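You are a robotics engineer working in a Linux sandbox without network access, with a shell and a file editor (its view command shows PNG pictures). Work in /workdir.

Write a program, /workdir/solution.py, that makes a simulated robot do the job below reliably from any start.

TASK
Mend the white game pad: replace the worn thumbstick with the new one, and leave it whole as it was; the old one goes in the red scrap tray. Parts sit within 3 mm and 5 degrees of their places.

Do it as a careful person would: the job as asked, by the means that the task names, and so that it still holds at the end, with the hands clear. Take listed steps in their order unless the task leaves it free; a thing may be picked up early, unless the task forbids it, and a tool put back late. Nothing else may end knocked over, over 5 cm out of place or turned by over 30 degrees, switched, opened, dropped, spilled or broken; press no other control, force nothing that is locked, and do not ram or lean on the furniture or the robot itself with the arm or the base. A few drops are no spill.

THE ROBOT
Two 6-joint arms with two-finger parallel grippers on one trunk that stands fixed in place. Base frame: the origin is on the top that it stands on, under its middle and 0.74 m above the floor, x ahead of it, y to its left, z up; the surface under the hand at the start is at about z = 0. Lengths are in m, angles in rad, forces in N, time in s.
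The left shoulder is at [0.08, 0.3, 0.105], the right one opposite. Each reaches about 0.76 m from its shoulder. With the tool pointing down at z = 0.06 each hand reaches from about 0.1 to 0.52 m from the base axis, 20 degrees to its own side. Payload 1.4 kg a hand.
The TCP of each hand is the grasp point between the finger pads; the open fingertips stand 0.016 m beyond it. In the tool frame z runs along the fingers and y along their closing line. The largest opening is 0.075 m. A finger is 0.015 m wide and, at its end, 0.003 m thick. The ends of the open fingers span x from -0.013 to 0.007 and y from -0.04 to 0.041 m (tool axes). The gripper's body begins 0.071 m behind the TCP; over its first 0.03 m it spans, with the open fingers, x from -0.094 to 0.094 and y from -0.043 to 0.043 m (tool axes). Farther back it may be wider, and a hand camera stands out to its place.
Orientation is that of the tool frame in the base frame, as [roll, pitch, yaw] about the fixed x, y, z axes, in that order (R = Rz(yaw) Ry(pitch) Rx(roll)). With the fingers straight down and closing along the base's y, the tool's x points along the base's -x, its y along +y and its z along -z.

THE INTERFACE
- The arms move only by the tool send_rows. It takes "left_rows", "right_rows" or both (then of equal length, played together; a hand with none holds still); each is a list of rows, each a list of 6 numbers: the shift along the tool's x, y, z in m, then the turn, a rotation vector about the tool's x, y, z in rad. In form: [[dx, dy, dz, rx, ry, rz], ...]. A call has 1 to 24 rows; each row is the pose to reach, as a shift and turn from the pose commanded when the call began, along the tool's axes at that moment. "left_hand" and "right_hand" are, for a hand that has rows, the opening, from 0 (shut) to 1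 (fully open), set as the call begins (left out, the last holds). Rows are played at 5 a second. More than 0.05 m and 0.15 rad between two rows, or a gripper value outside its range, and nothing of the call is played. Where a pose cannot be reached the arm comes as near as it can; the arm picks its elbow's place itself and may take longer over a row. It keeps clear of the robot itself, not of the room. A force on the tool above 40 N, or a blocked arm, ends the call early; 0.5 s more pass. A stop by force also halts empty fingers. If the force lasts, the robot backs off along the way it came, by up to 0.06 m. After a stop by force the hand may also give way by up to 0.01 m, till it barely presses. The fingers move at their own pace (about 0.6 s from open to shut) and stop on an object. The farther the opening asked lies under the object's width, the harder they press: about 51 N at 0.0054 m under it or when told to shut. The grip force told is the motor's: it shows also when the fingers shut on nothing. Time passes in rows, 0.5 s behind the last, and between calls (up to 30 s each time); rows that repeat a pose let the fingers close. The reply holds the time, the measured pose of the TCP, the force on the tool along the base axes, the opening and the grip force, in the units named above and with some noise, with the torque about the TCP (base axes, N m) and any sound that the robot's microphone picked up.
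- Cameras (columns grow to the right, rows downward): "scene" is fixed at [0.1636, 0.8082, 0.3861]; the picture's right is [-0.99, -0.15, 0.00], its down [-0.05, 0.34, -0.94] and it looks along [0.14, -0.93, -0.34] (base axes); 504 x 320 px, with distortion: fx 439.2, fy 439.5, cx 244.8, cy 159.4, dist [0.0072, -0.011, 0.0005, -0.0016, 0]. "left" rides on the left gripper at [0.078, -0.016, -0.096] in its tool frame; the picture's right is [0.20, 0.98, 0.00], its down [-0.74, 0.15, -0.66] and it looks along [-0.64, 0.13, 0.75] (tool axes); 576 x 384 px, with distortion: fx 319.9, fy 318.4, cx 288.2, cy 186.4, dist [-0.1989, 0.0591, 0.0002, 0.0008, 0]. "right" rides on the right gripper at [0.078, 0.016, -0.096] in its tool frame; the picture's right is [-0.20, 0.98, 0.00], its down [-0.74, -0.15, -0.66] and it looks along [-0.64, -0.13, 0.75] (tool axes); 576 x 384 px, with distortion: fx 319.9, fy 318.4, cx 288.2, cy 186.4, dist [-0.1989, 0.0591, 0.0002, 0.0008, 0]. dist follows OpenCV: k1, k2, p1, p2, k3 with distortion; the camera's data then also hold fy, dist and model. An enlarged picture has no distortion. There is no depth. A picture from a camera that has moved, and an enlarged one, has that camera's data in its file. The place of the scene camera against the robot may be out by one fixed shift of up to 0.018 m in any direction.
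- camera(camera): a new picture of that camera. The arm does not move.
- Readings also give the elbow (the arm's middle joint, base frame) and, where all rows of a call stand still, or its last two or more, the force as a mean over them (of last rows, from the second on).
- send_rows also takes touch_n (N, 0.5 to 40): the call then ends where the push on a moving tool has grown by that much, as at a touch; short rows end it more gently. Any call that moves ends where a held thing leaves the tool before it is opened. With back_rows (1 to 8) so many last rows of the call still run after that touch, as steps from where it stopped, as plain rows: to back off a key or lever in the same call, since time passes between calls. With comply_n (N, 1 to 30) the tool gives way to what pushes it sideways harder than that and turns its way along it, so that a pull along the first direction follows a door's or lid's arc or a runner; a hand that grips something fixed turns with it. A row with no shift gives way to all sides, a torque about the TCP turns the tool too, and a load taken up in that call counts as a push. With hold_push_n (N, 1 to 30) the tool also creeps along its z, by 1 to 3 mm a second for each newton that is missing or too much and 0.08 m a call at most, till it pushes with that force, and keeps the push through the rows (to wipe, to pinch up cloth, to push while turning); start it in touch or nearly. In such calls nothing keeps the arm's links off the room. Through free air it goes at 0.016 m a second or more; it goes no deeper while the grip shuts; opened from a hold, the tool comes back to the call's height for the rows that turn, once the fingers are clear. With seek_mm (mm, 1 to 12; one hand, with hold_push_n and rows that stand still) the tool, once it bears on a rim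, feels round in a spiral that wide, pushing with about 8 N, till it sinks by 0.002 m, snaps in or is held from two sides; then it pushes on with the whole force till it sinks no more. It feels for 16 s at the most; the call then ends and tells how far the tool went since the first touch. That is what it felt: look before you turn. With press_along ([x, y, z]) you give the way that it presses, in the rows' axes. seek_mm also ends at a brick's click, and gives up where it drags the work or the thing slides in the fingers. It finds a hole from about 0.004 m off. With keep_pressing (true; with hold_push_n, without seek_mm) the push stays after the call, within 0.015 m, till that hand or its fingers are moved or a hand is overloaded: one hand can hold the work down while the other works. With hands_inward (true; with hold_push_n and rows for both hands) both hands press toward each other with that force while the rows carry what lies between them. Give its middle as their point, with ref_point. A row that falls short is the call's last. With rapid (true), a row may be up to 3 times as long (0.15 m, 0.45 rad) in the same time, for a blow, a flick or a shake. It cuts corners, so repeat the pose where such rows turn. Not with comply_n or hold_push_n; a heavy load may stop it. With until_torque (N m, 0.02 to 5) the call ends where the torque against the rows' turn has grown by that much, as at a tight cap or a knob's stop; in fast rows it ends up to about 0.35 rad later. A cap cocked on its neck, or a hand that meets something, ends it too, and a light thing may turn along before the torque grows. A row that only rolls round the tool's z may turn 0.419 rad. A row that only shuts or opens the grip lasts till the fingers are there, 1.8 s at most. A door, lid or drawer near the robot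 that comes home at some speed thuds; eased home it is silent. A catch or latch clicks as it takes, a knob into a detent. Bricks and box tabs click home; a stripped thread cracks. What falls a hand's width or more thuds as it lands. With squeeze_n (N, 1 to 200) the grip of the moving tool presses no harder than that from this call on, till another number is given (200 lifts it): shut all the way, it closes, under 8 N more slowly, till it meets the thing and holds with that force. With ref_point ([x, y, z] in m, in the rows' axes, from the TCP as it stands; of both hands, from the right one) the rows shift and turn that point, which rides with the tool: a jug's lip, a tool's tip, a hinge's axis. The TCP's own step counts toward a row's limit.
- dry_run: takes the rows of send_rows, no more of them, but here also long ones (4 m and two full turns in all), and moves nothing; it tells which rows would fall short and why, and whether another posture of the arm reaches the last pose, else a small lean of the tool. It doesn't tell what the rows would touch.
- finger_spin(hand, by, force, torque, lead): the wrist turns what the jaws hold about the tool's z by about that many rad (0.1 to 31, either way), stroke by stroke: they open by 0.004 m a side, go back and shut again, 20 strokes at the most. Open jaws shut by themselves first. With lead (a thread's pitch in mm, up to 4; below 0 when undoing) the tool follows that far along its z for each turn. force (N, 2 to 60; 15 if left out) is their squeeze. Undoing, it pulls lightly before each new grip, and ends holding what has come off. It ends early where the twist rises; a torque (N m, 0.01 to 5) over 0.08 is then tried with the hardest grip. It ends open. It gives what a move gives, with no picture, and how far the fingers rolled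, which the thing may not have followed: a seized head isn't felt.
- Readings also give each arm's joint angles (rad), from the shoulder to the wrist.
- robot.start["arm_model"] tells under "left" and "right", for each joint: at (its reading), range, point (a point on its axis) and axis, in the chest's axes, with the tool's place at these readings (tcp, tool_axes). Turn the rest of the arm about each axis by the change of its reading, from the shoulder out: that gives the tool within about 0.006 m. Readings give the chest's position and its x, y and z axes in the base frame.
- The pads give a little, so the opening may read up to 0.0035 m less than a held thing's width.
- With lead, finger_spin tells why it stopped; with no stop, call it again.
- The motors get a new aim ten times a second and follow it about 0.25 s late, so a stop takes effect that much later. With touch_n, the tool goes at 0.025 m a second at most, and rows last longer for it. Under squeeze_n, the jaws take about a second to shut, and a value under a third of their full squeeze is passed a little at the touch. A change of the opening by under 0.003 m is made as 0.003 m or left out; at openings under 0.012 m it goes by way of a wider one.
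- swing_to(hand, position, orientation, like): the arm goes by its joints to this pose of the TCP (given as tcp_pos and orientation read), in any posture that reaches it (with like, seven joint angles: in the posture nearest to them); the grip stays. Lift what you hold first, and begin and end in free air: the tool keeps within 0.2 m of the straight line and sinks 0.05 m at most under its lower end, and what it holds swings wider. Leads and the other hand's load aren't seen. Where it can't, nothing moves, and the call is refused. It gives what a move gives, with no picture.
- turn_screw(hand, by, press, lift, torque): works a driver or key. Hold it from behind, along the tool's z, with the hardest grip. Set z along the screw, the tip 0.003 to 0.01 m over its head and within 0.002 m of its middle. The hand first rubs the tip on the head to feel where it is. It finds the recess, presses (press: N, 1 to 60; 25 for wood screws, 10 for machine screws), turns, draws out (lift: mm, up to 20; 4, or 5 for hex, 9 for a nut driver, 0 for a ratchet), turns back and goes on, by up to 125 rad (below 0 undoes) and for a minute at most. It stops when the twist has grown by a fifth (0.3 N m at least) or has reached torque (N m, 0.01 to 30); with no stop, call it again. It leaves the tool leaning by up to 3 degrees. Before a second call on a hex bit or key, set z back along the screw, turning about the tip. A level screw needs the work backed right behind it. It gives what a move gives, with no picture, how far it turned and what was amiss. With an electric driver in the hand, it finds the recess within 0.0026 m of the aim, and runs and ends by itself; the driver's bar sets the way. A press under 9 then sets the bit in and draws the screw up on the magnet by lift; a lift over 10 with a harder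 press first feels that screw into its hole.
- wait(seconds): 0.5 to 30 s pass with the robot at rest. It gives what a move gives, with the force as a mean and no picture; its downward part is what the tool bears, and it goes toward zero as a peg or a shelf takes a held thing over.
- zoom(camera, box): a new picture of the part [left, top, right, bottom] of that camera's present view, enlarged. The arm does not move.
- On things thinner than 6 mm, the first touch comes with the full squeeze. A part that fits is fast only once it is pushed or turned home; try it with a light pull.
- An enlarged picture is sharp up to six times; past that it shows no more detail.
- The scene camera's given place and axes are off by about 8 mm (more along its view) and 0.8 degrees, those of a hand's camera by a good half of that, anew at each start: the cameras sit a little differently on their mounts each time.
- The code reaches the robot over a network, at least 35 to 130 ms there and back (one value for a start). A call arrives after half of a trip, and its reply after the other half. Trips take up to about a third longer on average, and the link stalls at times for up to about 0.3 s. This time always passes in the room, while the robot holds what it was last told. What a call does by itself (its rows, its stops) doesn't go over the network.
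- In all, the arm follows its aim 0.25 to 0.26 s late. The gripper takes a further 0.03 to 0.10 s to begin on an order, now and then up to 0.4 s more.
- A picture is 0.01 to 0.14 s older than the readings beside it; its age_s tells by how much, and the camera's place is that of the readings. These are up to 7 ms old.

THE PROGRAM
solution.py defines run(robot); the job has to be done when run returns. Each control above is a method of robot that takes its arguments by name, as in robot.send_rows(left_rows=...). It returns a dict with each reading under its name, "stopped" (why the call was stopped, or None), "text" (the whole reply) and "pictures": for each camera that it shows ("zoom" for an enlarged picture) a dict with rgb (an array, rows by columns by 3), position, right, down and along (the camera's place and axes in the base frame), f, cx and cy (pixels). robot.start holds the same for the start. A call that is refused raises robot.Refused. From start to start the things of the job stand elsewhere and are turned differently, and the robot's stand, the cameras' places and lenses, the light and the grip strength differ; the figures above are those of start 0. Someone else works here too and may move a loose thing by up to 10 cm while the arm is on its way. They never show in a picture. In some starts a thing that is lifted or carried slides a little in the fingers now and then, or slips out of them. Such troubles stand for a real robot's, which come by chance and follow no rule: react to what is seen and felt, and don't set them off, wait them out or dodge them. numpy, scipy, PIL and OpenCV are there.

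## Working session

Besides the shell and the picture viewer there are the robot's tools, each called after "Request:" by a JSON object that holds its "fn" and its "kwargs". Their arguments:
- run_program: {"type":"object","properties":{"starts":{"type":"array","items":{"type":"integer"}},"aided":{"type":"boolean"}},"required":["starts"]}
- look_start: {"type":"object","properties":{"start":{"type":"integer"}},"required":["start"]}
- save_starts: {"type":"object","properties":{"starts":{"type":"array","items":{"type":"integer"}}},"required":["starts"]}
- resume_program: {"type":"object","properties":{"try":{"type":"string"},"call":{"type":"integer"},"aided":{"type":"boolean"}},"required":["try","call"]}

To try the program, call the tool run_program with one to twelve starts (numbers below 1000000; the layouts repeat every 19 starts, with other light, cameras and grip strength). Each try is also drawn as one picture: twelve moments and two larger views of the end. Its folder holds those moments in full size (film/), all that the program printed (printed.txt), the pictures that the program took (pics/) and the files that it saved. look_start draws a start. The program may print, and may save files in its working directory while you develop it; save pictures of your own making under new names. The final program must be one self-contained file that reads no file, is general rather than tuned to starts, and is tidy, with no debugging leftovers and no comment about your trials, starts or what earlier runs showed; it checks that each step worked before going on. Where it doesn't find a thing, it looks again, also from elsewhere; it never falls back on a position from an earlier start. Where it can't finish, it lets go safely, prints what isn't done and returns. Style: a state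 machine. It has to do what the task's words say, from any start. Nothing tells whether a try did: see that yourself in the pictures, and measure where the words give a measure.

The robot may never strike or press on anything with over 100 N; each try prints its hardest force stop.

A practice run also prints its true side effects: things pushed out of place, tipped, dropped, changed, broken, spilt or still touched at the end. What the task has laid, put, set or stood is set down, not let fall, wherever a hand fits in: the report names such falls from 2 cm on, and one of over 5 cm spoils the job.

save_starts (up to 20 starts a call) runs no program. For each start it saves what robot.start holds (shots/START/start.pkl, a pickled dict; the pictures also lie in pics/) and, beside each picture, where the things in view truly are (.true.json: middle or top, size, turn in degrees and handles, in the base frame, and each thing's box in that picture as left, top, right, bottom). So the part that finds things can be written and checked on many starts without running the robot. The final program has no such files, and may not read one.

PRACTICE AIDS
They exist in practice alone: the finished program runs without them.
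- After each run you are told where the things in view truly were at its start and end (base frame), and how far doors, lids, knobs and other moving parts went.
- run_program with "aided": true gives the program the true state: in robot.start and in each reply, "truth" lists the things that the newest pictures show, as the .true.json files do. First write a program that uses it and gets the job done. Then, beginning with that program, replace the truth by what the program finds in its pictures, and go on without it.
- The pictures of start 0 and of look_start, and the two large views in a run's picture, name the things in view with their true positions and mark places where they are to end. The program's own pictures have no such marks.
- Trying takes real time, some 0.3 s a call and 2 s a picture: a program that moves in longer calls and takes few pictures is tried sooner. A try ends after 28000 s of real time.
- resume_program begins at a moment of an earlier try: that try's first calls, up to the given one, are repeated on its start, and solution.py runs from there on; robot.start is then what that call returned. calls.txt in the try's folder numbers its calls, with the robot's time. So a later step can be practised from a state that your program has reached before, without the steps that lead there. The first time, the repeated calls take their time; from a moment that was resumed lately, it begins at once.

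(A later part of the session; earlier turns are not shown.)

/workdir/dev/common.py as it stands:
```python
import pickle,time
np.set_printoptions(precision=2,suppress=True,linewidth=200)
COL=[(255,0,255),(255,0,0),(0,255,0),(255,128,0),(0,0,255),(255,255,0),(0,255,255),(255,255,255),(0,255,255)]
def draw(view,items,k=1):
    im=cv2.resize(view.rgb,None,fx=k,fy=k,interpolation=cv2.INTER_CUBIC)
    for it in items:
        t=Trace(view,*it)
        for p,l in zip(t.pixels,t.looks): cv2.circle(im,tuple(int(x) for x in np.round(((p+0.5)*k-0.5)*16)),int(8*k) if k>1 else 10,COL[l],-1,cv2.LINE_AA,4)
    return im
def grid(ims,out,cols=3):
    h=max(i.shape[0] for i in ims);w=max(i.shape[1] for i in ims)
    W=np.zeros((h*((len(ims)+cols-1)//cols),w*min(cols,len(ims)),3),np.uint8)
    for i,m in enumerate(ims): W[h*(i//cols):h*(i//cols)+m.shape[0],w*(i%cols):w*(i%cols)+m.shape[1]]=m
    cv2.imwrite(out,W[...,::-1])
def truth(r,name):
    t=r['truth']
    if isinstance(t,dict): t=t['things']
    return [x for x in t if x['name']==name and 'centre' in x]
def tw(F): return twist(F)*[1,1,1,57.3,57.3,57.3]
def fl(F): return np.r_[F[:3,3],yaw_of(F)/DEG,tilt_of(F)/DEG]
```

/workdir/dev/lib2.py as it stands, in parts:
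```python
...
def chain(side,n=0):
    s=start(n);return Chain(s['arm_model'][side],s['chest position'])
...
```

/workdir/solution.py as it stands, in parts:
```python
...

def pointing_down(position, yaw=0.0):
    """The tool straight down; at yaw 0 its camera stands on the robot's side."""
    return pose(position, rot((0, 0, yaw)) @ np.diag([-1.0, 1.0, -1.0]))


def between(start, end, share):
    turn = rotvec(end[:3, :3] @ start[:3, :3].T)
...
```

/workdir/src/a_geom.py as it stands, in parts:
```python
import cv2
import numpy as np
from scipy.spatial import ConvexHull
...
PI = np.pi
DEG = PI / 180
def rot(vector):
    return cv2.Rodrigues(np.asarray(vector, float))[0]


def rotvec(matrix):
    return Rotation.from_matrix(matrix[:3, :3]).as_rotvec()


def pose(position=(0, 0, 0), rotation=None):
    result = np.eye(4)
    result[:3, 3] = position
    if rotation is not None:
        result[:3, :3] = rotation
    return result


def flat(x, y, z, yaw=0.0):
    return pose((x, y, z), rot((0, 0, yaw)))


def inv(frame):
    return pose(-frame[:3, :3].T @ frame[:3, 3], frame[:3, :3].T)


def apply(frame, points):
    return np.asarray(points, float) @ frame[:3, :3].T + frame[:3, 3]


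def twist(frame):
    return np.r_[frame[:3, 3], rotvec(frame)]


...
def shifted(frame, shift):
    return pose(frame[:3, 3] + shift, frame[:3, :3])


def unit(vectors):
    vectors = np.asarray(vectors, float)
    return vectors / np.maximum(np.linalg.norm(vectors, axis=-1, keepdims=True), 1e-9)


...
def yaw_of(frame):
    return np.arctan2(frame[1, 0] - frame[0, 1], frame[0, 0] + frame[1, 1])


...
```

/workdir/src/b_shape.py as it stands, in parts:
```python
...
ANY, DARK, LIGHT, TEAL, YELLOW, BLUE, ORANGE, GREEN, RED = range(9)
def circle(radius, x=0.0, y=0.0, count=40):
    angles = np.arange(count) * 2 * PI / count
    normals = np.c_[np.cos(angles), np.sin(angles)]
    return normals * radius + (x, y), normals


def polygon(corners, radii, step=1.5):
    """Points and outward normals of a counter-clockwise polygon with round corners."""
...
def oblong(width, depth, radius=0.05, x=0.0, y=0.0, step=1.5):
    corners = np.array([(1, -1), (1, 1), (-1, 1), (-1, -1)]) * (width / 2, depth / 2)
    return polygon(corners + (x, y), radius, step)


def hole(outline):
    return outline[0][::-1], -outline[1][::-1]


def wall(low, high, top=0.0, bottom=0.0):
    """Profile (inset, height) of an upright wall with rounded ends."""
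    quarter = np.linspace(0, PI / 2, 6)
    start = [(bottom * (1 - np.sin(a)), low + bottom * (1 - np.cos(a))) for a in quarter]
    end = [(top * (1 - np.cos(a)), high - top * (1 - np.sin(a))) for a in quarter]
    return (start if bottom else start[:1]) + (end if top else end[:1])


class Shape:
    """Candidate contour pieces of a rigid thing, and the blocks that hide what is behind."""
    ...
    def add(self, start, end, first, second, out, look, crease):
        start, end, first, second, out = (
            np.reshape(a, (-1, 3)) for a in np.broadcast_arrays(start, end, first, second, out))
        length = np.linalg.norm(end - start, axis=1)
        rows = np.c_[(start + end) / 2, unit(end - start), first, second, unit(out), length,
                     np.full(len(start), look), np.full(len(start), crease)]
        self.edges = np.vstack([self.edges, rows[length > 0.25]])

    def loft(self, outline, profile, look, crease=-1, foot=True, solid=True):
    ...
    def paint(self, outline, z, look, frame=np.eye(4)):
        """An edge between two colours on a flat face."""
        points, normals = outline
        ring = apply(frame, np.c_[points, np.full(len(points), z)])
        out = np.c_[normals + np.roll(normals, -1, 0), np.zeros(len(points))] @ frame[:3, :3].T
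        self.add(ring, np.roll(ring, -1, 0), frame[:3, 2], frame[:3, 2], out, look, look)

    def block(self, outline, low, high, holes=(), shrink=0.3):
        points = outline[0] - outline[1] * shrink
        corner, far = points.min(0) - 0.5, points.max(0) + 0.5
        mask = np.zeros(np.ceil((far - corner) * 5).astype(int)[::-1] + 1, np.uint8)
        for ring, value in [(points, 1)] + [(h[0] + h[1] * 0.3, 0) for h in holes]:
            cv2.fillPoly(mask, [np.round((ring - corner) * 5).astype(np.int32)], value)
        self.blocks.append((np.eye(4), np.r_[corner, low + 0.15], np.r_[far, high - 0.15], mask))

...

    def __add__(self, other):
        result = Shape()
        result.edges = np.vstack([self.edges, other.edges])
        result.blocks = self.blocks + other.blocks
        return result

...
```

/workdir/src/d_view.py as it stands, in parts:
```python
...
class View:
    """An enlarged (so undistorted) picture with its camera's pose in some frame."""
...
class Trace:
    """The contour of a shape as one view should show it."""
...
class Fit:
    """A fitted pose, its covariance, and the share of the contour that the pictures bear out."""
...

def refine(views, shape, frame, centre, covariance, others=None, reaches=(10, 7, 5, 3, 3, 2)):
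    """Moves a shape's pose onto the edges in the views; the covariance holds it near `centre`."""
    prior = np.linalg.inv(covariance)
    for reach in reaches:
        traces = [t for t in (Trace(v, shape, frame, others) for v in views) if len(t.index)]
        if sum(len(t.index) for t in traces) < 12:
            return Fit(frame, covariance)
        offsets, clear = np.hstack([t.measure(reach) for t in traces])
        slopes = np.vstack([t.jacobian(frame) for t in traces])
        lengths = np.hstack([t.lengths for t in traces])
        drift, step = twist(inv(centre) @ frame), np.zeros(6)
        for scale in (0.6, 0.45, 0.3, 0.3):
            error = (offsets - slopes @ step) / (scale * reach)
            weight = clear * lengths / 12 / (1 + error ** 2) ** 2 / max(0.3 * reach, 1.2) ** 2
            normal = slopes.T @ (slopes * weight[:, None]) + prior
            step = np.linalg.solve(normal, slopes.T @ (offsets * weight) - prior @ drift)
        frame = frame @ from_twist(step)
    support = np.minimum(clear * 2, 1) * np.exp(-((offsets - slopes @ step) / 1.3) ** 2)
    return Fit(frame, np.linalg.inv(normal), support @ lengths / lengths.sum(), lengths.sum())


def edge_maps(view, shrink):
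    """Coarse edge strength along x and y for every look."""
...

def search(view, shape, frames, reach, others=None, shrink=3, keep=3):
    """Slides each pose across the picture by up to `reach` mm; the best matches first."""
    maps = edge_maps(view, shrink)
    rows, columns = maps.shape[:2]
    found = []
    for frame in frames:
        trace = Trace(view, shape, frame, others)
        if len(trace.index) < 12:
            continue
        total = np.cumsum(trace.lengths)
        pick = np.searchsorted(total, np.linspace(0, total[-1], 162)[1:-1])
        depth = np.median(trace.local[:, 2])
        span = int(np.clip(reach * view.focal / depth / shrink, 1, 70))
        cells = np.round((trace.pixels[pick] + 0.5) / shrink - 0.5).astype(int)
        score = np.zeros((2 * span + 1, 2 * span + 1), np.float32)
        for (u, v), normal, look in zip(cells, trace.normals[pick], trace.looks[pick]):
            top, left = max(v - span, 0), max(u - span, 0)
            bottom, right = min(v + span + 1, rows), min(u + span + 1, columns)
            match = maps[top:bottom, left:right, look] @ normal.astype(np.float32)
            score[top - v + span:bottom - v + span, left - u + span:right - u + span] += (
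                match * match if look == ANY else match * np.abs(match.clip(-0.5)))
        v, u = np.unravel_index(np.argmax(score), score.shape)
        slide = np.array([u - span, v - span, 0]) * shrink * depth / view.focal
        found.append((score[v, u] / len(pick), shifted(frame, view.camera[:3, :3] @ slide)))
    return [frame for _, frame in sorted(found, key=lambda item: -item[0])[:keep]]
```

View /workdir/dev/m.png

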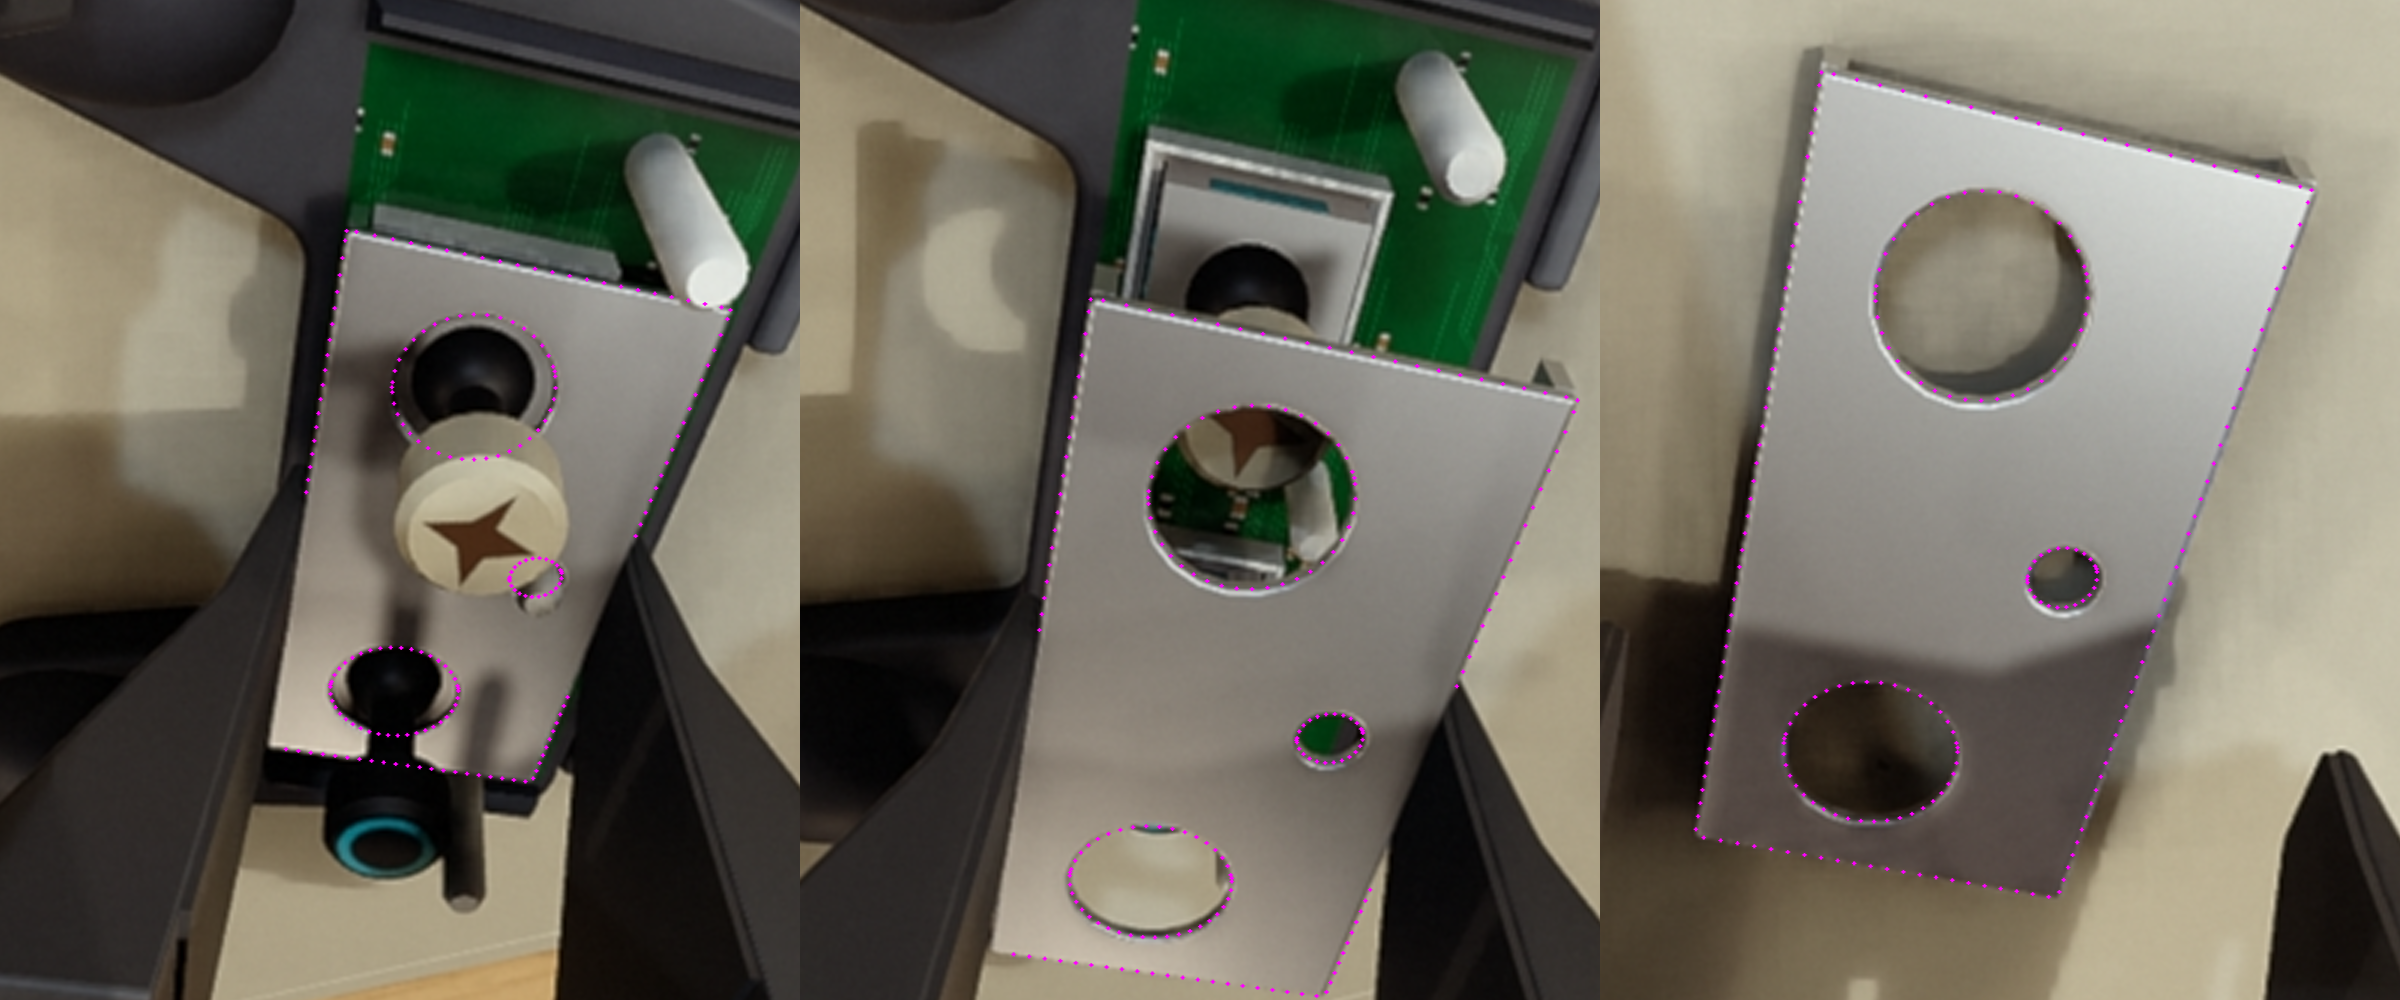

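```bash
cd /workdir && df -h . | tail -1 && cp -r src dev/src_ctx2 && cat > src/c_parts.py <<'EOF'
# --------------------------------------------------------------------------
# The parts, each with its origin at the level of its underside.  The pad's
# frame lies on the mat under the face plate: x to the disc, y off the grips.
# --------------------------------------------------------------------------
STICK_PLACES = [(-26, -7), (26, -7)]
POST_PLACES = [(-51, 9), (51, 9)]
LOCK_PLACE = (0, 8)


def body_shape():
    shape = Shape()
    corners, radii = [(34.05, -28.95), (49.6, -80.6), (86.2, -80.3), (67.95, 28.85)], [6.2, 16.5, 16.4, 12]
    outline = polygon(corners + [(-x, y) for x, y in corners[::-1]], radii + radii[::-1], 2.5)
    shape.loft(outline, wall(0, 14, 3.75, 2.7), DARK, foot=False)
    shape.paint(oblong(120, 49, step=2), 14.3, GREEN)
    shape.loft(circle(3.1, *LOCK_PLACE, 24), [(0, 14.3), (0, 30.8), (1.25, 33)], LIGHT)
    for side, stick, post in zip((-1, 1), STICK_PLACES, POST_PLACES):
        shape.block(oblong(28, 38, 13, 62 * side, -56), 14, 26)
        shape.block(oblong(3, 50, 0.1, 62 * side), 14, 21)
        shape.loft(oblong(27.7, 7.2, 1.5, 44 * side, 31.2), wall(1.6, 12.2, 2.6, 2.6), DARK, foot=False)
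        shape.loft(circle(3.62, *post, 24), [(0, 14.3), (0, 43.5), (1.25, 45.4)], LIGHT)
        outer, inner = (oblong(side, side, 0.05, *stick, 1.2) for side in (29.1, 27))
        shape.loft(outer, wall(14.3, 19.6), LIGHT, solid=False)
        shape.loft(hole(inner), wall(14.3, 19.6), LIGHT, crease=LIGHT, foot=False, solid=False)
        shape.block(outer, 14, 19.6, [inner])
    return shape


def plate_shape():
    shape = Shape()
    outline = oblong(131.5, 57.6, 4.8, step=2.5)
    shape.loft(outline, wall(0, 26, 2.5), ANY, solid=False)
    holes = [circle(10.6, *place) for place in STICK_PLACES] + [circle(4.42, *place, 24) for place in POST_PLACES]
    for ring in holes:
        shape.loft(hole(ring), wall(24, 26), LIGHT, crease=LIGHT, foot=False, solid=False)
    shape.block(outline, 24, 26, holes, shrink=2.8)
    shape.block(outline, 0, 24, [oblong(127, 53, 4)], shrink=0.4)
    for x in (-11, 11):
        shape.paint(oblong(9.2, 4.3, 0.3, x, 16.05, 1), 26.3, DARK)
    return shape


def bracket_shape():
    shape = Shape()
    outline = oblong(84, 43.6, y=-2.7, step=2)
    holes = [circle(10, *place) for place in STICK_PLACES] + [circle(3.9, *LOCK_PLACE, 24)]
    for ring in [outline] + [hole(ring) for ring in holes]:
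        shape.loft(ring, wall(6.3, 8), ANY, crease=ANY, foot=False, solid=False)
    shape.block(outline, 6.3, 8, holes)
    for y in (-23.7, 18.3):
        shape.block(oblong(84.6, 2.2, y=y), 0, 7)
    return shape


def cap_shape():
    shape = Shape()
    shape.loft(circle(6.5, count=32), wall(0, 9.8, 1.5), ORANGE)
    return shape


def stick_shape(worn):
    shape = Shape()
    shape.loft(oblong(24.2, 24.2, step=1), wall(0, 10.4), ANY, crease=ANY)
    for k in range(4):
        side = pose(rotation=rot((0, 0, k * PI / 2)) @ rot((PI / 2, 0, 0)))
        shape.paint(oblong(13.7, 4.35, y=7.45, step=0.7), 12.1, TEAL, side)
    shape.loft(circle(7.42, count=32), wall(10.4, 11.5), DARK)
    shape.loft(circle(3, count=24), wall(16, 32.1), DARK, foot=False)
    shape.loft(circle(8.47), wall(32.1, 41.05, 1.75), ANY if worn else DARK, foot=False)
    if not worn:
        shape.paint(circle(6.42), 41.35, TEAL)
        shape.paint(hole(circle(4.5)), 41.35, TEAL)
    return shape


def disc_shape():
    shape = Shape()
    shape.loft(circle(11.8), wall(0, 9.3, 1.6), BLUE)
    for x, y in circle(6.92, count=4)[0]:
        shape.loft(circle(3.78, x, y, 20), wall(9.3, 10.4), YELLOW)
    return shape


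def cross_shape():
    shape = Shape()
    arm = [(11.3, -3.75, 0), (11.3, 3.75, 0), (4.5, 3.75, 0), (3.75, 4.5, 0)]
    corners = np.vstack([apply(flat(0, 0, 0, k * PI / 2), arm)[:, :2] for k in range(4)])
    shape.loft(polygon(corners, [0.4, 0.4, 0.05, 0.05] * 4, 1), wall(0, 9.7, 0.4), DARK)
    return shape


def tray_shape():
    shape = Shape()
    outer, inner = oblong(100, 90, 1, step=2.5), oblong(94, 84, 1, step=2.5)
    shape.loft(outer, wall(0, 26), RED, solid=False)
    shape.block(outer, 0, 26, [inner])
    shape.block(outer, 0, 4)
    return shape


def fingertip_shape(width):
    """Those edges of the open fingers that stand out against the mat, in the tool's frame."""
    shape = Shape()
    for side in (-1, 1):
        mirror = np.array([1, side, 1])
        for start, end, faces, out, count in (
                ((6.25, 3.35, 13.3), (6.28, 5.3, 2.2), ((1, 0, 0), (-1, 0, 0)), (0, 1, 0), 12),
                ((6.5, 1.25, 16), (6.5, 2.35, 16), ((1, 0, 0), (-1, 0, 0)), (0, 0, 1), 4),
                ((3.9, 0, 16), (-3.7, 0, 16), ((0, -1, 0), (0, 0, 1)), (0, -1, 0.2), 8),
                ((-7.5, 0, 13.4), (-26.6, 0.27, -8.7), ((0, -1, 0), (-1, 0, 0)), (0, -1, 0), 12)):
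            line = (np.linspace(start, end, count + 1) + (0, width / 2, 0)) * mirror
            shape.add(line[:-1], line[1:], faces[0] * mirror, faces[1] * mirror, out * mirror, DARK, -1)
    return shape


# Corners (x, y outwards from the inner face, z) of convex bodies that hold one finger.
FINGER_BODIES = [
    [(x, y, z) for z, xs, thick in ((16, (6.5, -5.5), 3), (0, (6.5, -19.5), 5.7), (-12, (10, -30), 8))
     for x in xs for y in (0, thick)],
    [(x, y, z) for z, xs, thick in ((-5, (8, -24), 6.5), (-60, (24, -70), 25)) for x in xs for y in (0, thick)]]
FINGER_LENGTH = 16.0  # from the TCP to the fingertips


class Part:
    """A thing of the job: how it looks, how it is held, and how it goes onto the pad."""

    def __init__(self, name, shape, folds, grip=(0, 0, 0), yaw=0.0, width=0, opening=75,
                 seat=None, entries=(), steady=None, spot=None):
        self.name, self.shape = name, shape
        self.folds = folds  # how often it looks the same in one turn
        self.grasp = pointing_down(grip, yaw)  # the tool in the part's frame
        self.width, self.opening = width, opening
        self.seat = seat  # its pose in the pad's frame
        self.entries = entries  # heights over the seat at which it slips over or into something
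        self.steady = steady  # push fits only: where a fingertip holds the pad down meanwhile
        self.spot = spot  # where it is best laid aside
        self.low, self.high = shape.edges[:, :3].min(0), shape.edges[:, :3].max(0)

    def corners(self, margin=0.0):
        return np.array(list(itertools.product(*zip(self.low - margin, self.high + margin))))

    def footprint(self):
        xs, ys = (np.linspace(a, b, int((b - a) / 15) + 2) for a, b in zip(self.low[:2], self.high[:2]))
        return np.array([(x, y, 0) for x in xs for y in ys])

    def gaps(self, frame, points):
        """Level distances of points from this part where it stands."""
        local = apply(inv(frame), points)[:, :2]
        return np.linalg.norm(np.maximum(self.low[:2] - local, local - self.high[:2]).clip(0), axis=1)


ON_PLATE, ON_GRIP = (0, -21, 40), (-62, -55, 31)
CROSS = Part("direction cross", cross_shape(), 4, (-2.5, 0, 18.5), width=22.2, opening=36,
             seat=flat(*POST_PLACES[0], 40), entries=(5.4,), steady=ON_PLATE, spot=(250, 185))
DISC = Part("button disc", disc_shape(), 4, (0, 0, 18.5), width=22.7, opening=38,
            seat=flat(*POST_PLACES[1], 40), entries=(5.4,), steady=ON_PLATE, spot=(245, 240))
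PLATE = Part("face plate", plate_shape(), 1, (0, 0, 24), width=57.3,
             seat=flat(0, 0, 14), entries=(17.3, 7.4), steady=ON_GRIP, spot=(365, 200))
CAP = Part("lock cap", cap_shape(), 24, (0, 1, 18.5), PI / 2, width=12, opening=25,
           seat=flat(*LOCK_PLACE, 27), entries=(6,), steady=ON_GRIP, spot=(255, 295))
BRACKET = Part("stick bracket", bracket_shape(), 1, (0, -2.7, 17.3), width=43, opening=58,
               seat=flat(0, 0, 19), entries=(30, 7.7), spot=(365, 290))
WORN, SOUND, NEW = (
    Part(name, stick_shape(name.startswith("worn")), 4, (0, 0, 46), width=15.8, opening=32,
         entries=(5.6,), spot=spot)
    for name, spot in (("worn thumbstick", (265, -10)), ("sound thumbstick", (250, 130)),
                       ("new thumbstick", (230, -50))))
PAD = Part("game pad", body_shape(), 1, (0, 0, 24), width=57.5)
PAD.high[2] = 56
TRAY = Part("scrap tray", tray_shape(), 2)
EOF
python3 - <<'EOF'
import re
p='/workdir/src/a_geom.py';s=open(p).read()
s=s.replace("import cv2\n","import itertools\n\nimport cv2\n",1)
s=s.replace('''def inv(frame):''','''def pointing_down(position, yaw=0.0):
    """The tool straight down; at yaw 0 its camera stands on the side of -x."""
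    return pose(position, rot((0, 0, yaw)) @ np.diag([-1.0, 1.0, -1.0]))


def inv(frame):''',1)
s=s.rstrip()+'''


def levelled(frame, z=0.0):
    return flat(frame[0, 3], frame[1, 3], z, yaw_of(frame))


def between(start, end, share):
    turn = rotvec(end[:3, :3] @ start[:3, :3].T)
    return pose(start[:3, 3] + share * (end[:3, 3] - start[:3, 3]), rot(share * turn) @ start[:3, :3])


def distance(start, end):
    """How far two poses are apart: (mm, rad)."""
    step = twist(inv(start) @ end)
    return np.linalg.norm(step[:3]), np.linalg.norm(step[3:])


def spread(*deviations):
    return np.diag(np.array(deviations, float) ** 2)


'''
open(p,'w').write(s)
p='/workdir/src/b_shape.py';s=open(p).read()
s=s.replace('''    def __add__(self, other):''','''    def thinned(self, count):
        """The same shape with only about so many of its contour pieces."""
        result = Shape()
        total = np.cumsum(self.edges[:, 15])
        result.edges = self.edges[np.unique(np.searchsorted(total, np.linspace(0, total[-1], count)[1:-1]))]
        result.blocks = self.blocks
        return result

    def __add__(self, other):''',1)
open(p,'w').write(s)
EOF
cat > src/e_arm.py <<'EOF'
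# --------------------------------------------------------------------------
# The arms.  Their joints are springs with dry friction, and their readings
# are off by some degrees: moves are planned in joint space with the friction
# allowed for, and every sighting of a thing lying flat corrects the readings.
# The world is the base frame, lifted to the top of the mat.
# --------------------------------------------------------------------------
MAT_TOP = 6.0
UP = np.array([0.0, 0.0, 1.0])
STIFFNESS = np.array([80, 80, 80, 10, 10, 10]) * 1000.0  # N mm / rad
FRICTION = np.array([9.5, 25, 19, 24, 18, 16]) / 1000  # lag of a moving link behind its aim, rad
PLAY = np.array([3, 2, 1, 3, 2.5, 1.2]) / 1000  # a motor leads its link by up to this
PLAY_RATE = np.array([0.75, 0.08, 0.05, 0.12, 0.15, 0.09])
RUN_UP = np.array([8, -20, -25, 26, 16, 16]) / 1000  # moves every joint, but the tool only upwards
SHOULDER = np.eye(6)[1]  # this joint alone moves a hand near the mat almost plumb


class Trouble(Exception):
    """Something did not go as planned; the message says what."""


class Stopped(Trouble):
    """The robot ended a move early."""


class Chain:
    """Forward and inverse kinematics of one arm."""

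    JOINTS = [0, 1, 3, 4, 5, 6]

    def __init__(self, model, chest):
        origin = np.array(chest) * 1000 - (0, 0, MAT_TOP)
        self.rest = np.array(model["at"])[self.JOINTS]
        self.low, self.high = np.array(model["range"])[self.JOINTS].T
        self.points = np.array(model["point"])[self.JOINTS] * 1000 + origin
        self.axes = unit(np.array(model["axis"])[self.JOINTS])
        axes = Rotation.from_matrix(np.array(model["tool_axes"]).T).as_matrix()
        self.tool = pose(np.array(model["tcp"]) * 1000 + origin, axes)

    def motion(self, joints):
        """The tool's pose, and its shift and turn (base axes) for each joint."""
        frame, axes, points = np.eye(4), np.empty((6, 3)), np.empty((6, 3))
        for i, (axis, point) in enumerate(zip(self.axes, self.points)):
            axes[i], points[i] = frame[:3, :3] @ axis, apply(frame, point)
            turn = rot(axis * (joints[i] - self.rest[i]))
            frame = frame @ pose(point - turn @ point, turn)
        frame = frame @ self.tool
        return frame, np.vstack([np.cross(axes, frame[:3, 3] - points).T, axes.T])

    def forward(self, joints):
        return self.motion(joints)[0]

    def solve(self, target, joints):
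        """Joint angles for a pose, found from those given; None if there are none."""
        scale = np.array([1, 1, 1, 200, 200, 200])
        for _ in range(40):
            frame, slopes = self.motion(joints)
            error = scale * np.r_[target[:3, 3] - frame[:3, 3], rotvec(target[:3, :3] @ frame[:3, :3].T)]
            if np.abs(error).max() < 0.01:
                return joints
            slopes = slopes * scale[:, None]
            step = np.linalg.solve(slopes.T @ slopes + 4 * np.eye(6), slopes.T @ error)
            joints = joints + step * min(1, 0.4 / np.abs(step).max())
        return None

    def seed(self, target):
        """The resting posture, turned towards a pose."""
        joints = self.rest.copy()
        way = target[:2, 3] - self.points[0, :2]
        joints[0] = np.arctan2(way[1], way[0]) * self.axes[0, 2]
        frame, slopes = self.motion(joints)
        joints[5] += yaw_of(target @ inv(frame)) * np.sign(slopes[5, 5])
        return joints

    def margin(self, joints):
        return min((joints - self.low).min(), (self.high - joints).min())


class Arm:
    """One arm with its gripper and camera."""

    def __init__(self, robot, side):
        self.robot, self.side = robot, side
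        self.chain = Chain(robot.start["arm_model"][side], robot.start["chest position"])
        self.read(robot.start)
        self.aim = self.joints.copy()  # joint angles of the pose last commanded
        self.aim_known = False
        self.sag = np.zeros(6)  # aim less reading, without friction
        self.bias = np.zeros(6)  # true less read joint angles, here
        self.doubt = np.diag(np.full(6, 0.04 ** 2))  # covariance of the bias
        self.sounds = ""
        picture = robot.start["pictures"][side]
        self.lens = {key: picture[key] for key in ("f", "cx", "cy", "dist")}
        self.lens["size"] = np.array(picture["rgb"].shape[1::-1], float)
        axes = Rotation.from_matrix(np.c_[picture["right"], picture["down"], picture["along"]])
        camera = pose(np.array(picture["position"]) * 1000 - (0, 0, MAT_TOP), axes.as_matrix())
        self.mount = inv(self.chain.forward(self.joints)) @ camera
        self.calibrated = False

    def read(self, reply):
        axes = Rotation.from_euler("xyz", reply[self.side + "_orientation"]).as_matrix()
        tool = pose(np.array(reply[self.side + "_tcp_pos"]) * 1000 - (0, 0, MAT_TOP), axes)
        joints = np.array(reply[self.side + "_joint angles"])[Chain.JOINTS]
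        finer = self.chain.solve(tool, joints)
        self.joints = joints if finer is None else finer
        self.width = reply[self.side + "_grip_width"] * 1000

    def call(self, control, **arguments):
        """Makes the robot move, and takes in its reply."""
        try:
            reply = control(**arguments)
        except self.robot.Refused as refusal:
            raise Trouble(f"a move of the {self.side} arm was refused: {refusal}")
        before = self.joints
        self.read(reply)
        self.sounds += "".join(line for line in reply["text"].splitlines() if line.startswith("heard"))
        way = np.abs(self.joints - before)
        growth = 0.0015 + 0.15 * np.minimum(way, 0.1) + 0.1 * way[1:4].max() ** 0.5 * min(way.max(), 0.1)
        self.doubt = self.doubt + spread(*growth)
        excess = np.sqrt(np.maximum(np.diag(self.doubt) / 0.04 ** 2, 1))
        self.doubt = self.doubt / np.outer(excess, excess)
        if reply["stopped"]:
            self.aim, self.aim_known = self.joints.copy(), False
            raise Stopped(f"the {self.side} arm was stopped: {reply['stopped']}")

    @property
    def links(self):
        """The best guess of the true joint angles."""
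        return self.joints + self.bias - np.clip(PLAY_RATE * (self.aim - self.joints), -PLAY, PLAY)

    @property
    def tool(self):
        return self.chain.forward(self.links)

    def joints_for(self, target, margin=0.04):
        """True joint angles for a pose, or None if it is out of reach."""
        links = self.chain.solve(target, self.chain.seed(target))
        return links if links is not None and self.chain.margin(links - self.bias) > margin else None

    def reaches(self, target):
        return self.joints_for(shifted(target, 8 * UP), 0.07) is not None

    def nearly(self, target):
        """True joint angles for a pose, the tool leaning outwards as far as it must to get there."""
        axis = np.cross(unit(np.r_[target[:2, 3] - self.chain.points[0, :2], 0]), UP)
        for lean in np.arange(0, 26, 2) * DEG:
            links = self.joints_for(pose(target[:3, 3], rot(axis * lean) @ target[:3, :3]))
            if links is not None:
                return links
        raise Trouble(f"the {self.side} arm cannot reach {np.round(target[:3, 3])}")

    # ---- moving ----

    def play(self, aims, opening=None, **options):
        """Sends joint aims as rows, with more rows between them where a step is too long."""
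        joints = [self.aim]
        for after in aims:
            shift, turn = distance(self.chain.forward(joints[-1]), self.chain.forward(after))
            joints += list(np.linspace(joints[-1], after, int(max(shift / 45, turn / 0.135)) + 2)[1:])
        if opening is not None:
            options[self.side + "_hand"] = float(np.clip(opening / 75, 0, 1))
        for first in range(1, len(joints), 24):
            start, batch = inv(self.chain.forward(self.aim)), joints[first:first + 24]
            rows = [(twist(start @ self.chain.forward(j)) / (1000, 1000, 1000, 1, 1, 1)).tolist() for j in batch]
            self.call(self.robot.send_rows, **{self.side + "_rows": rows}, **options)
            self.aim = batch[-1]

    def follow(self, path, opening=None):
        """Takes the links along a list of true joint angles, leading each joint by its friction."""
        before, lead, aims = self.links, np.zeros(6), []
        for links in path:
            going = np.abs(links - before) > 0.0008
            turned = np.where(going, np.sign(links - before) * FRICTION, lead)
            if np.any(turned != lead):
                aims.append(before - self.bias + self.sag + np.where(turned != lead, 0.7 * turned, lead))
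            lead, before = turned, np.where(going, links, before)
            aims.append(before - self.bias + self.sag + lead)
        self.play(aims + aims[-1:], opening)

    def line(self, start, target, step=25.0):
        """True joint angles along a straight line."""
        shift, turn = distance(start, target)
        count = int(max(shift / step, turn / 0.11)) + 1
        return [self.nearly(between(start, target, (i + 1) / count)) for i in range(count)]

    def go(self, *targets, step=25.0, opening=None):
        """Goes straight from pose to pose, slowing down at the end."""
        path = [self.links]
        for start, target in zip((self.tool,) + targets, targets):
            path += self.line(start, target, step)
        self.follow(path[1:-1] + [path[-1] + rest * (path[-2] - path[-1]) for rest in (0.4, 0.1, 0)], opening)

    def land(self, links, run_up=1.0):
        """Comes down to these angles with all joints sliding the same way as ever, and learns their lag."""
        before = self.links
        self.follow([before + run_up * RUN_UP] + [links + rest * run_up * RUN_UP for rest in (1, .5, .2, .05, 0)])
        self.sag = (self.sag + 0.5 * np.clip(links - self.links, -0.012, 0.012)).clip(-0.03, 0.03)

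    def dipped(self, links, drop):
        """These joint angles, with the shoulder alone turned so that the tool is that much lower."""
        return links - SHOULDER * drop / self.chain.motion(links)[1][2, 1]

    def dip(self, drop):
        """Sinks (or rises) by the shoulder alone; friction keeps the other joints where they are."""
        links, aims = self.links, []
        for share in np.r_[np.linspace(0, 1, int(abs(drop) / 3) + 2), 1]:
            aim = self.dipped(links, share * drop) - self.bias + self.sag + np.sign(drop) * FRICTION
            aims.append(np.where(SHOULDER, aim, self.aim))
        self.play(aims)

    def resync(self):
        """In free air: commands the present pose outright, so that the aim is known again."""
        aim = self.relaxed()
        target = self.chain.forward(aim)
        self.call(self.robot.swing_to, hand=self.side, position=((target[:3, 3] + MAT_TOP * UP) / 1000).tolist(),
                  orientation=Rotation.from_matrix(target[:3, :3]).as_euler("xyz").tolist(),
                  like=np.insert(aim, 2, 0).tolist())
        self.aim, self.aim_known = aim, True

    def relaxed(self):
        return self.links - self.bias + self.sag

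    def grip(self, opening, squeeze=200):
        self.play([self.relaxed()] * (4 if opening else 6), opening, squeeze_n=squeeze)

    def strain(self, links, forces):
        """Makes the tool, held at these angles, pull upwards (or push) with one force after another."""
        give = self.chain.motion(links)[1][2] / STIFFNESS
        aims = []
        for force in forces:
            lead = force * give - np.sign(force) * FRICTION
            # The other joints get a little less, so that their friction holds them when the part gives.
            rest = np.sign(force) * max(abs(force) - 3, 0) * give
            aims.append(links - self.bias + self.sag + np.where(SHOULDER, lead if force else 0, rest))
        self.play(aims)

    # ---- seeing ----

    def cover(self):
        bodies = [(np.array(body) + (0, self.width / 2, 0)) * (1, side, 1)
                  for body in FINGER_BODIES for side in (-1, 1)]
        return [ConvexHull(apply(inv(self.mount), body)).equations - (0, 0, 0, 1.0) for body in bodies]

    def picture(self, points=None, most=5.0):
        """An undistorted picture, enlarged as far as these world points allow."""
        lens, size = self.lens, self.lens["size"]
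        box = np.r_[0, 0, size]
        if points is not None:
            local = apply(inv(self.tool @ self.mount), points)
            plane = (local[:, :2] / np.maximum(local[:, 2:], 20)).clip(-1.2, 1.2)
            square = np.minimum(np.sum(plane ** 2, 1, keepdims=True), 1.8)
            plane *= 1 + lens["dist"][0] * square + lens["dist"][1] * square ** 2
            pixels = (plane * lens["f"] + (lens["cx"], lens["cy"])).clip(0, size)
            half = np.clip((np.ptp(pixels, axis=0) / size).max(), 1 / most, 1) * size / 2
            middle = ((pixels.min(0) + pixels.max(0)) / 2).clip(half, size - half)
            box = np.r_[middle - half, middle + half]
        picture = self.robot.zoom(camera=self.side, box=box.tolist())["pictures"]["zoom"]
        return View(picture, self.tool @ self.mount, self.cover())

    def calibrate(self):
        """Finds the camera's true place on the hand from the open fingertips."""
        tips = [(x, y, z) for x, z in ((12, 22), (-28, -10), (12, 0)) for y in (-50, 50)]
        view = self.picture(apply(self.tool, tips))
        view.camera, view.cover = self.mount, ()
        shape, covariance = fingertip_shape(75), spread(5, 5, 5, 0.006, 0.006, 0.006)
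        starts = search(view, shape, [pose((0, 0, z)) for z in (-6, -3, 0, 3, 6)], 12, shrink=2)
        fit = best(refine([view], shape, start, np.eye(4), covariance) for start in starts)
        if fit.score > 0.7:
            self.mount, self.calibrated = inv(fit.frame) @ self.mount, True
        return fit

    def sway(self, frame):
        """How a thing seems to move, in its own frame, with an error in each joint's bias."""
        tool, slopes = self.chain.motion(self.links)
        shift = slopes[:3] + np.cross(slopes[3:].T, frame[:3, 3] - tool[:3, 3]).T
        return -np.vstack([frame[:3, :3].T @ shift, frame[:3, :3].T @ slopes[3:]])

    def expect(self, frame, play, turn):
        """Covariance of the seeming pose of a thing on the mat whose place is known to play and turn."""
        sway, axes = self.sway(frame), np.kron(np.eye(2), frame[:3, :3])
        return sway @ self.doubt @ sway.T + axes.T @ spread(play, play, 0.2, 0.002, 0.002, turn) @ axes

    def learn(self, fit, guess, covariance):
        """Corrects the bias from the fit of a thing on the mat, and gives that thing's pose."""
        seen = inv(self.tool) @ fit.frame
        gain = self.doubt @ self.sway(guess).T @ np.linalg.inv(covariance)
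        self.bias = self.bias + gain @ twist(inv(guess) @ fit.frame)
        self.doubt = self.doubt - gain @ (covariance - fit.covariance) @ gain.T
        return self.tool @ seen


EOF
python3 - <<'EOF'
p='/workdir/src/d_view.py';s=open(p).read()
s=s.replace('''def refine(views''','''def best(fits):
    return max(fits, key=lambda fit: fit.score, default=Fit(None, None))


def refine(views''',1)
i=s.index('def search(')
s=s[:i]+'''def search(view, shape, frames, reach, others=None, shrink=3, keep=3):
    """Slides each pose across the picture by up to `reach` mm; the best matches first."""
    border = 70
    maps = np.pad(edge_maps(view, shrink), ((border, border + 1), (border, border + 1), (0, 0), (0, 0)))
    maps = np.ascontiguousarray(maps.transpose(2, 3, 0, 1))
    shape, found = shape.thinned(1600), []
    for frame in frames:
        trace = Trace(view, shape, frame, others)
        if len(trace.index) < 12:
            continue
        pick = np.unique(np.linspace(0, len(trace.index) - 1, 130).astype(int))
        depth = np.median(trace.local[:, 2])
        span = int(np.clip(reach * view.focal / depth / shrink, 1, border))
        u, v = np.round((trace.pixels[pick] + 0.5) / shrink - 0.5).astype(int).T + border - span
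        looks, normals = trace.looks[pick], trace.normals[pick].astype(np.float32)
        windows = np.lib.stride_tricks.sliding_window_view(maps, (2 * span + 1,) * 2, (2, 3))[looks, :, v, u]
        match = np.einsum("nk,nkij->nij", normals, windows)
        match = np.where((looks == ANY)[:, None, None], 0.7 * match * match, match * np.abs(match.clip(-0.5)))
        score = match.sum(0) / (len(pick) + 15)
        v, u = np.unravel_index(np.argmax(score), score.shape)
        slide = np.array([u - span, v - span, 0]) * shrink * depth / view.focal
        found.append((score[v, u], shifted(frame, view.camera[:3, :3] @ slide)))
    return [frame for _, frame in sorted(found, key=lambda item: -item[0])[:keep]]


'''
open(p,'w').write(s)
EOF
python3 -c "
exec(open('dev/lib2.py').read())
for p in (PAD,PLATE,BRACKET,CAP,CROSS,DISC,WORN,NEW,TRAY): print(p.name,len(p.shape.edges),p.low,p.high)"
```

```text
/dev/vda        252G  2.1G   80G   3% /
game pad 9130 [-83.2 -80.5   0. ] [83.2 34.8 56. ]
face plate 2448 [-65.75 -28.8    0.  ] [65.75 28.8  26.3 ]
stick bracket 744 [-42.  -24.5   6.3] [42.  19.1  8. ]
lock cap 576 [-6.5 -6.5  0. ] [6.5 6.5 9.8]
direction cross 1400 [-11.3 -11.3   0. ] [11.3 11.3  9.7]
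button disc 1040 [-11.8 -11.8   0. ] [11.8 11.8 10.4]
worn thumbstick 1856 [-12.1 -12.1   0. ] [12.1  12.1  41.05]
new thumbstick 1936 [-12.1 -12.1   0. ] [12.1  12.1  41.35]
scrap tray 880 [-50. -45.   0.] [50. 45. 26.]
```

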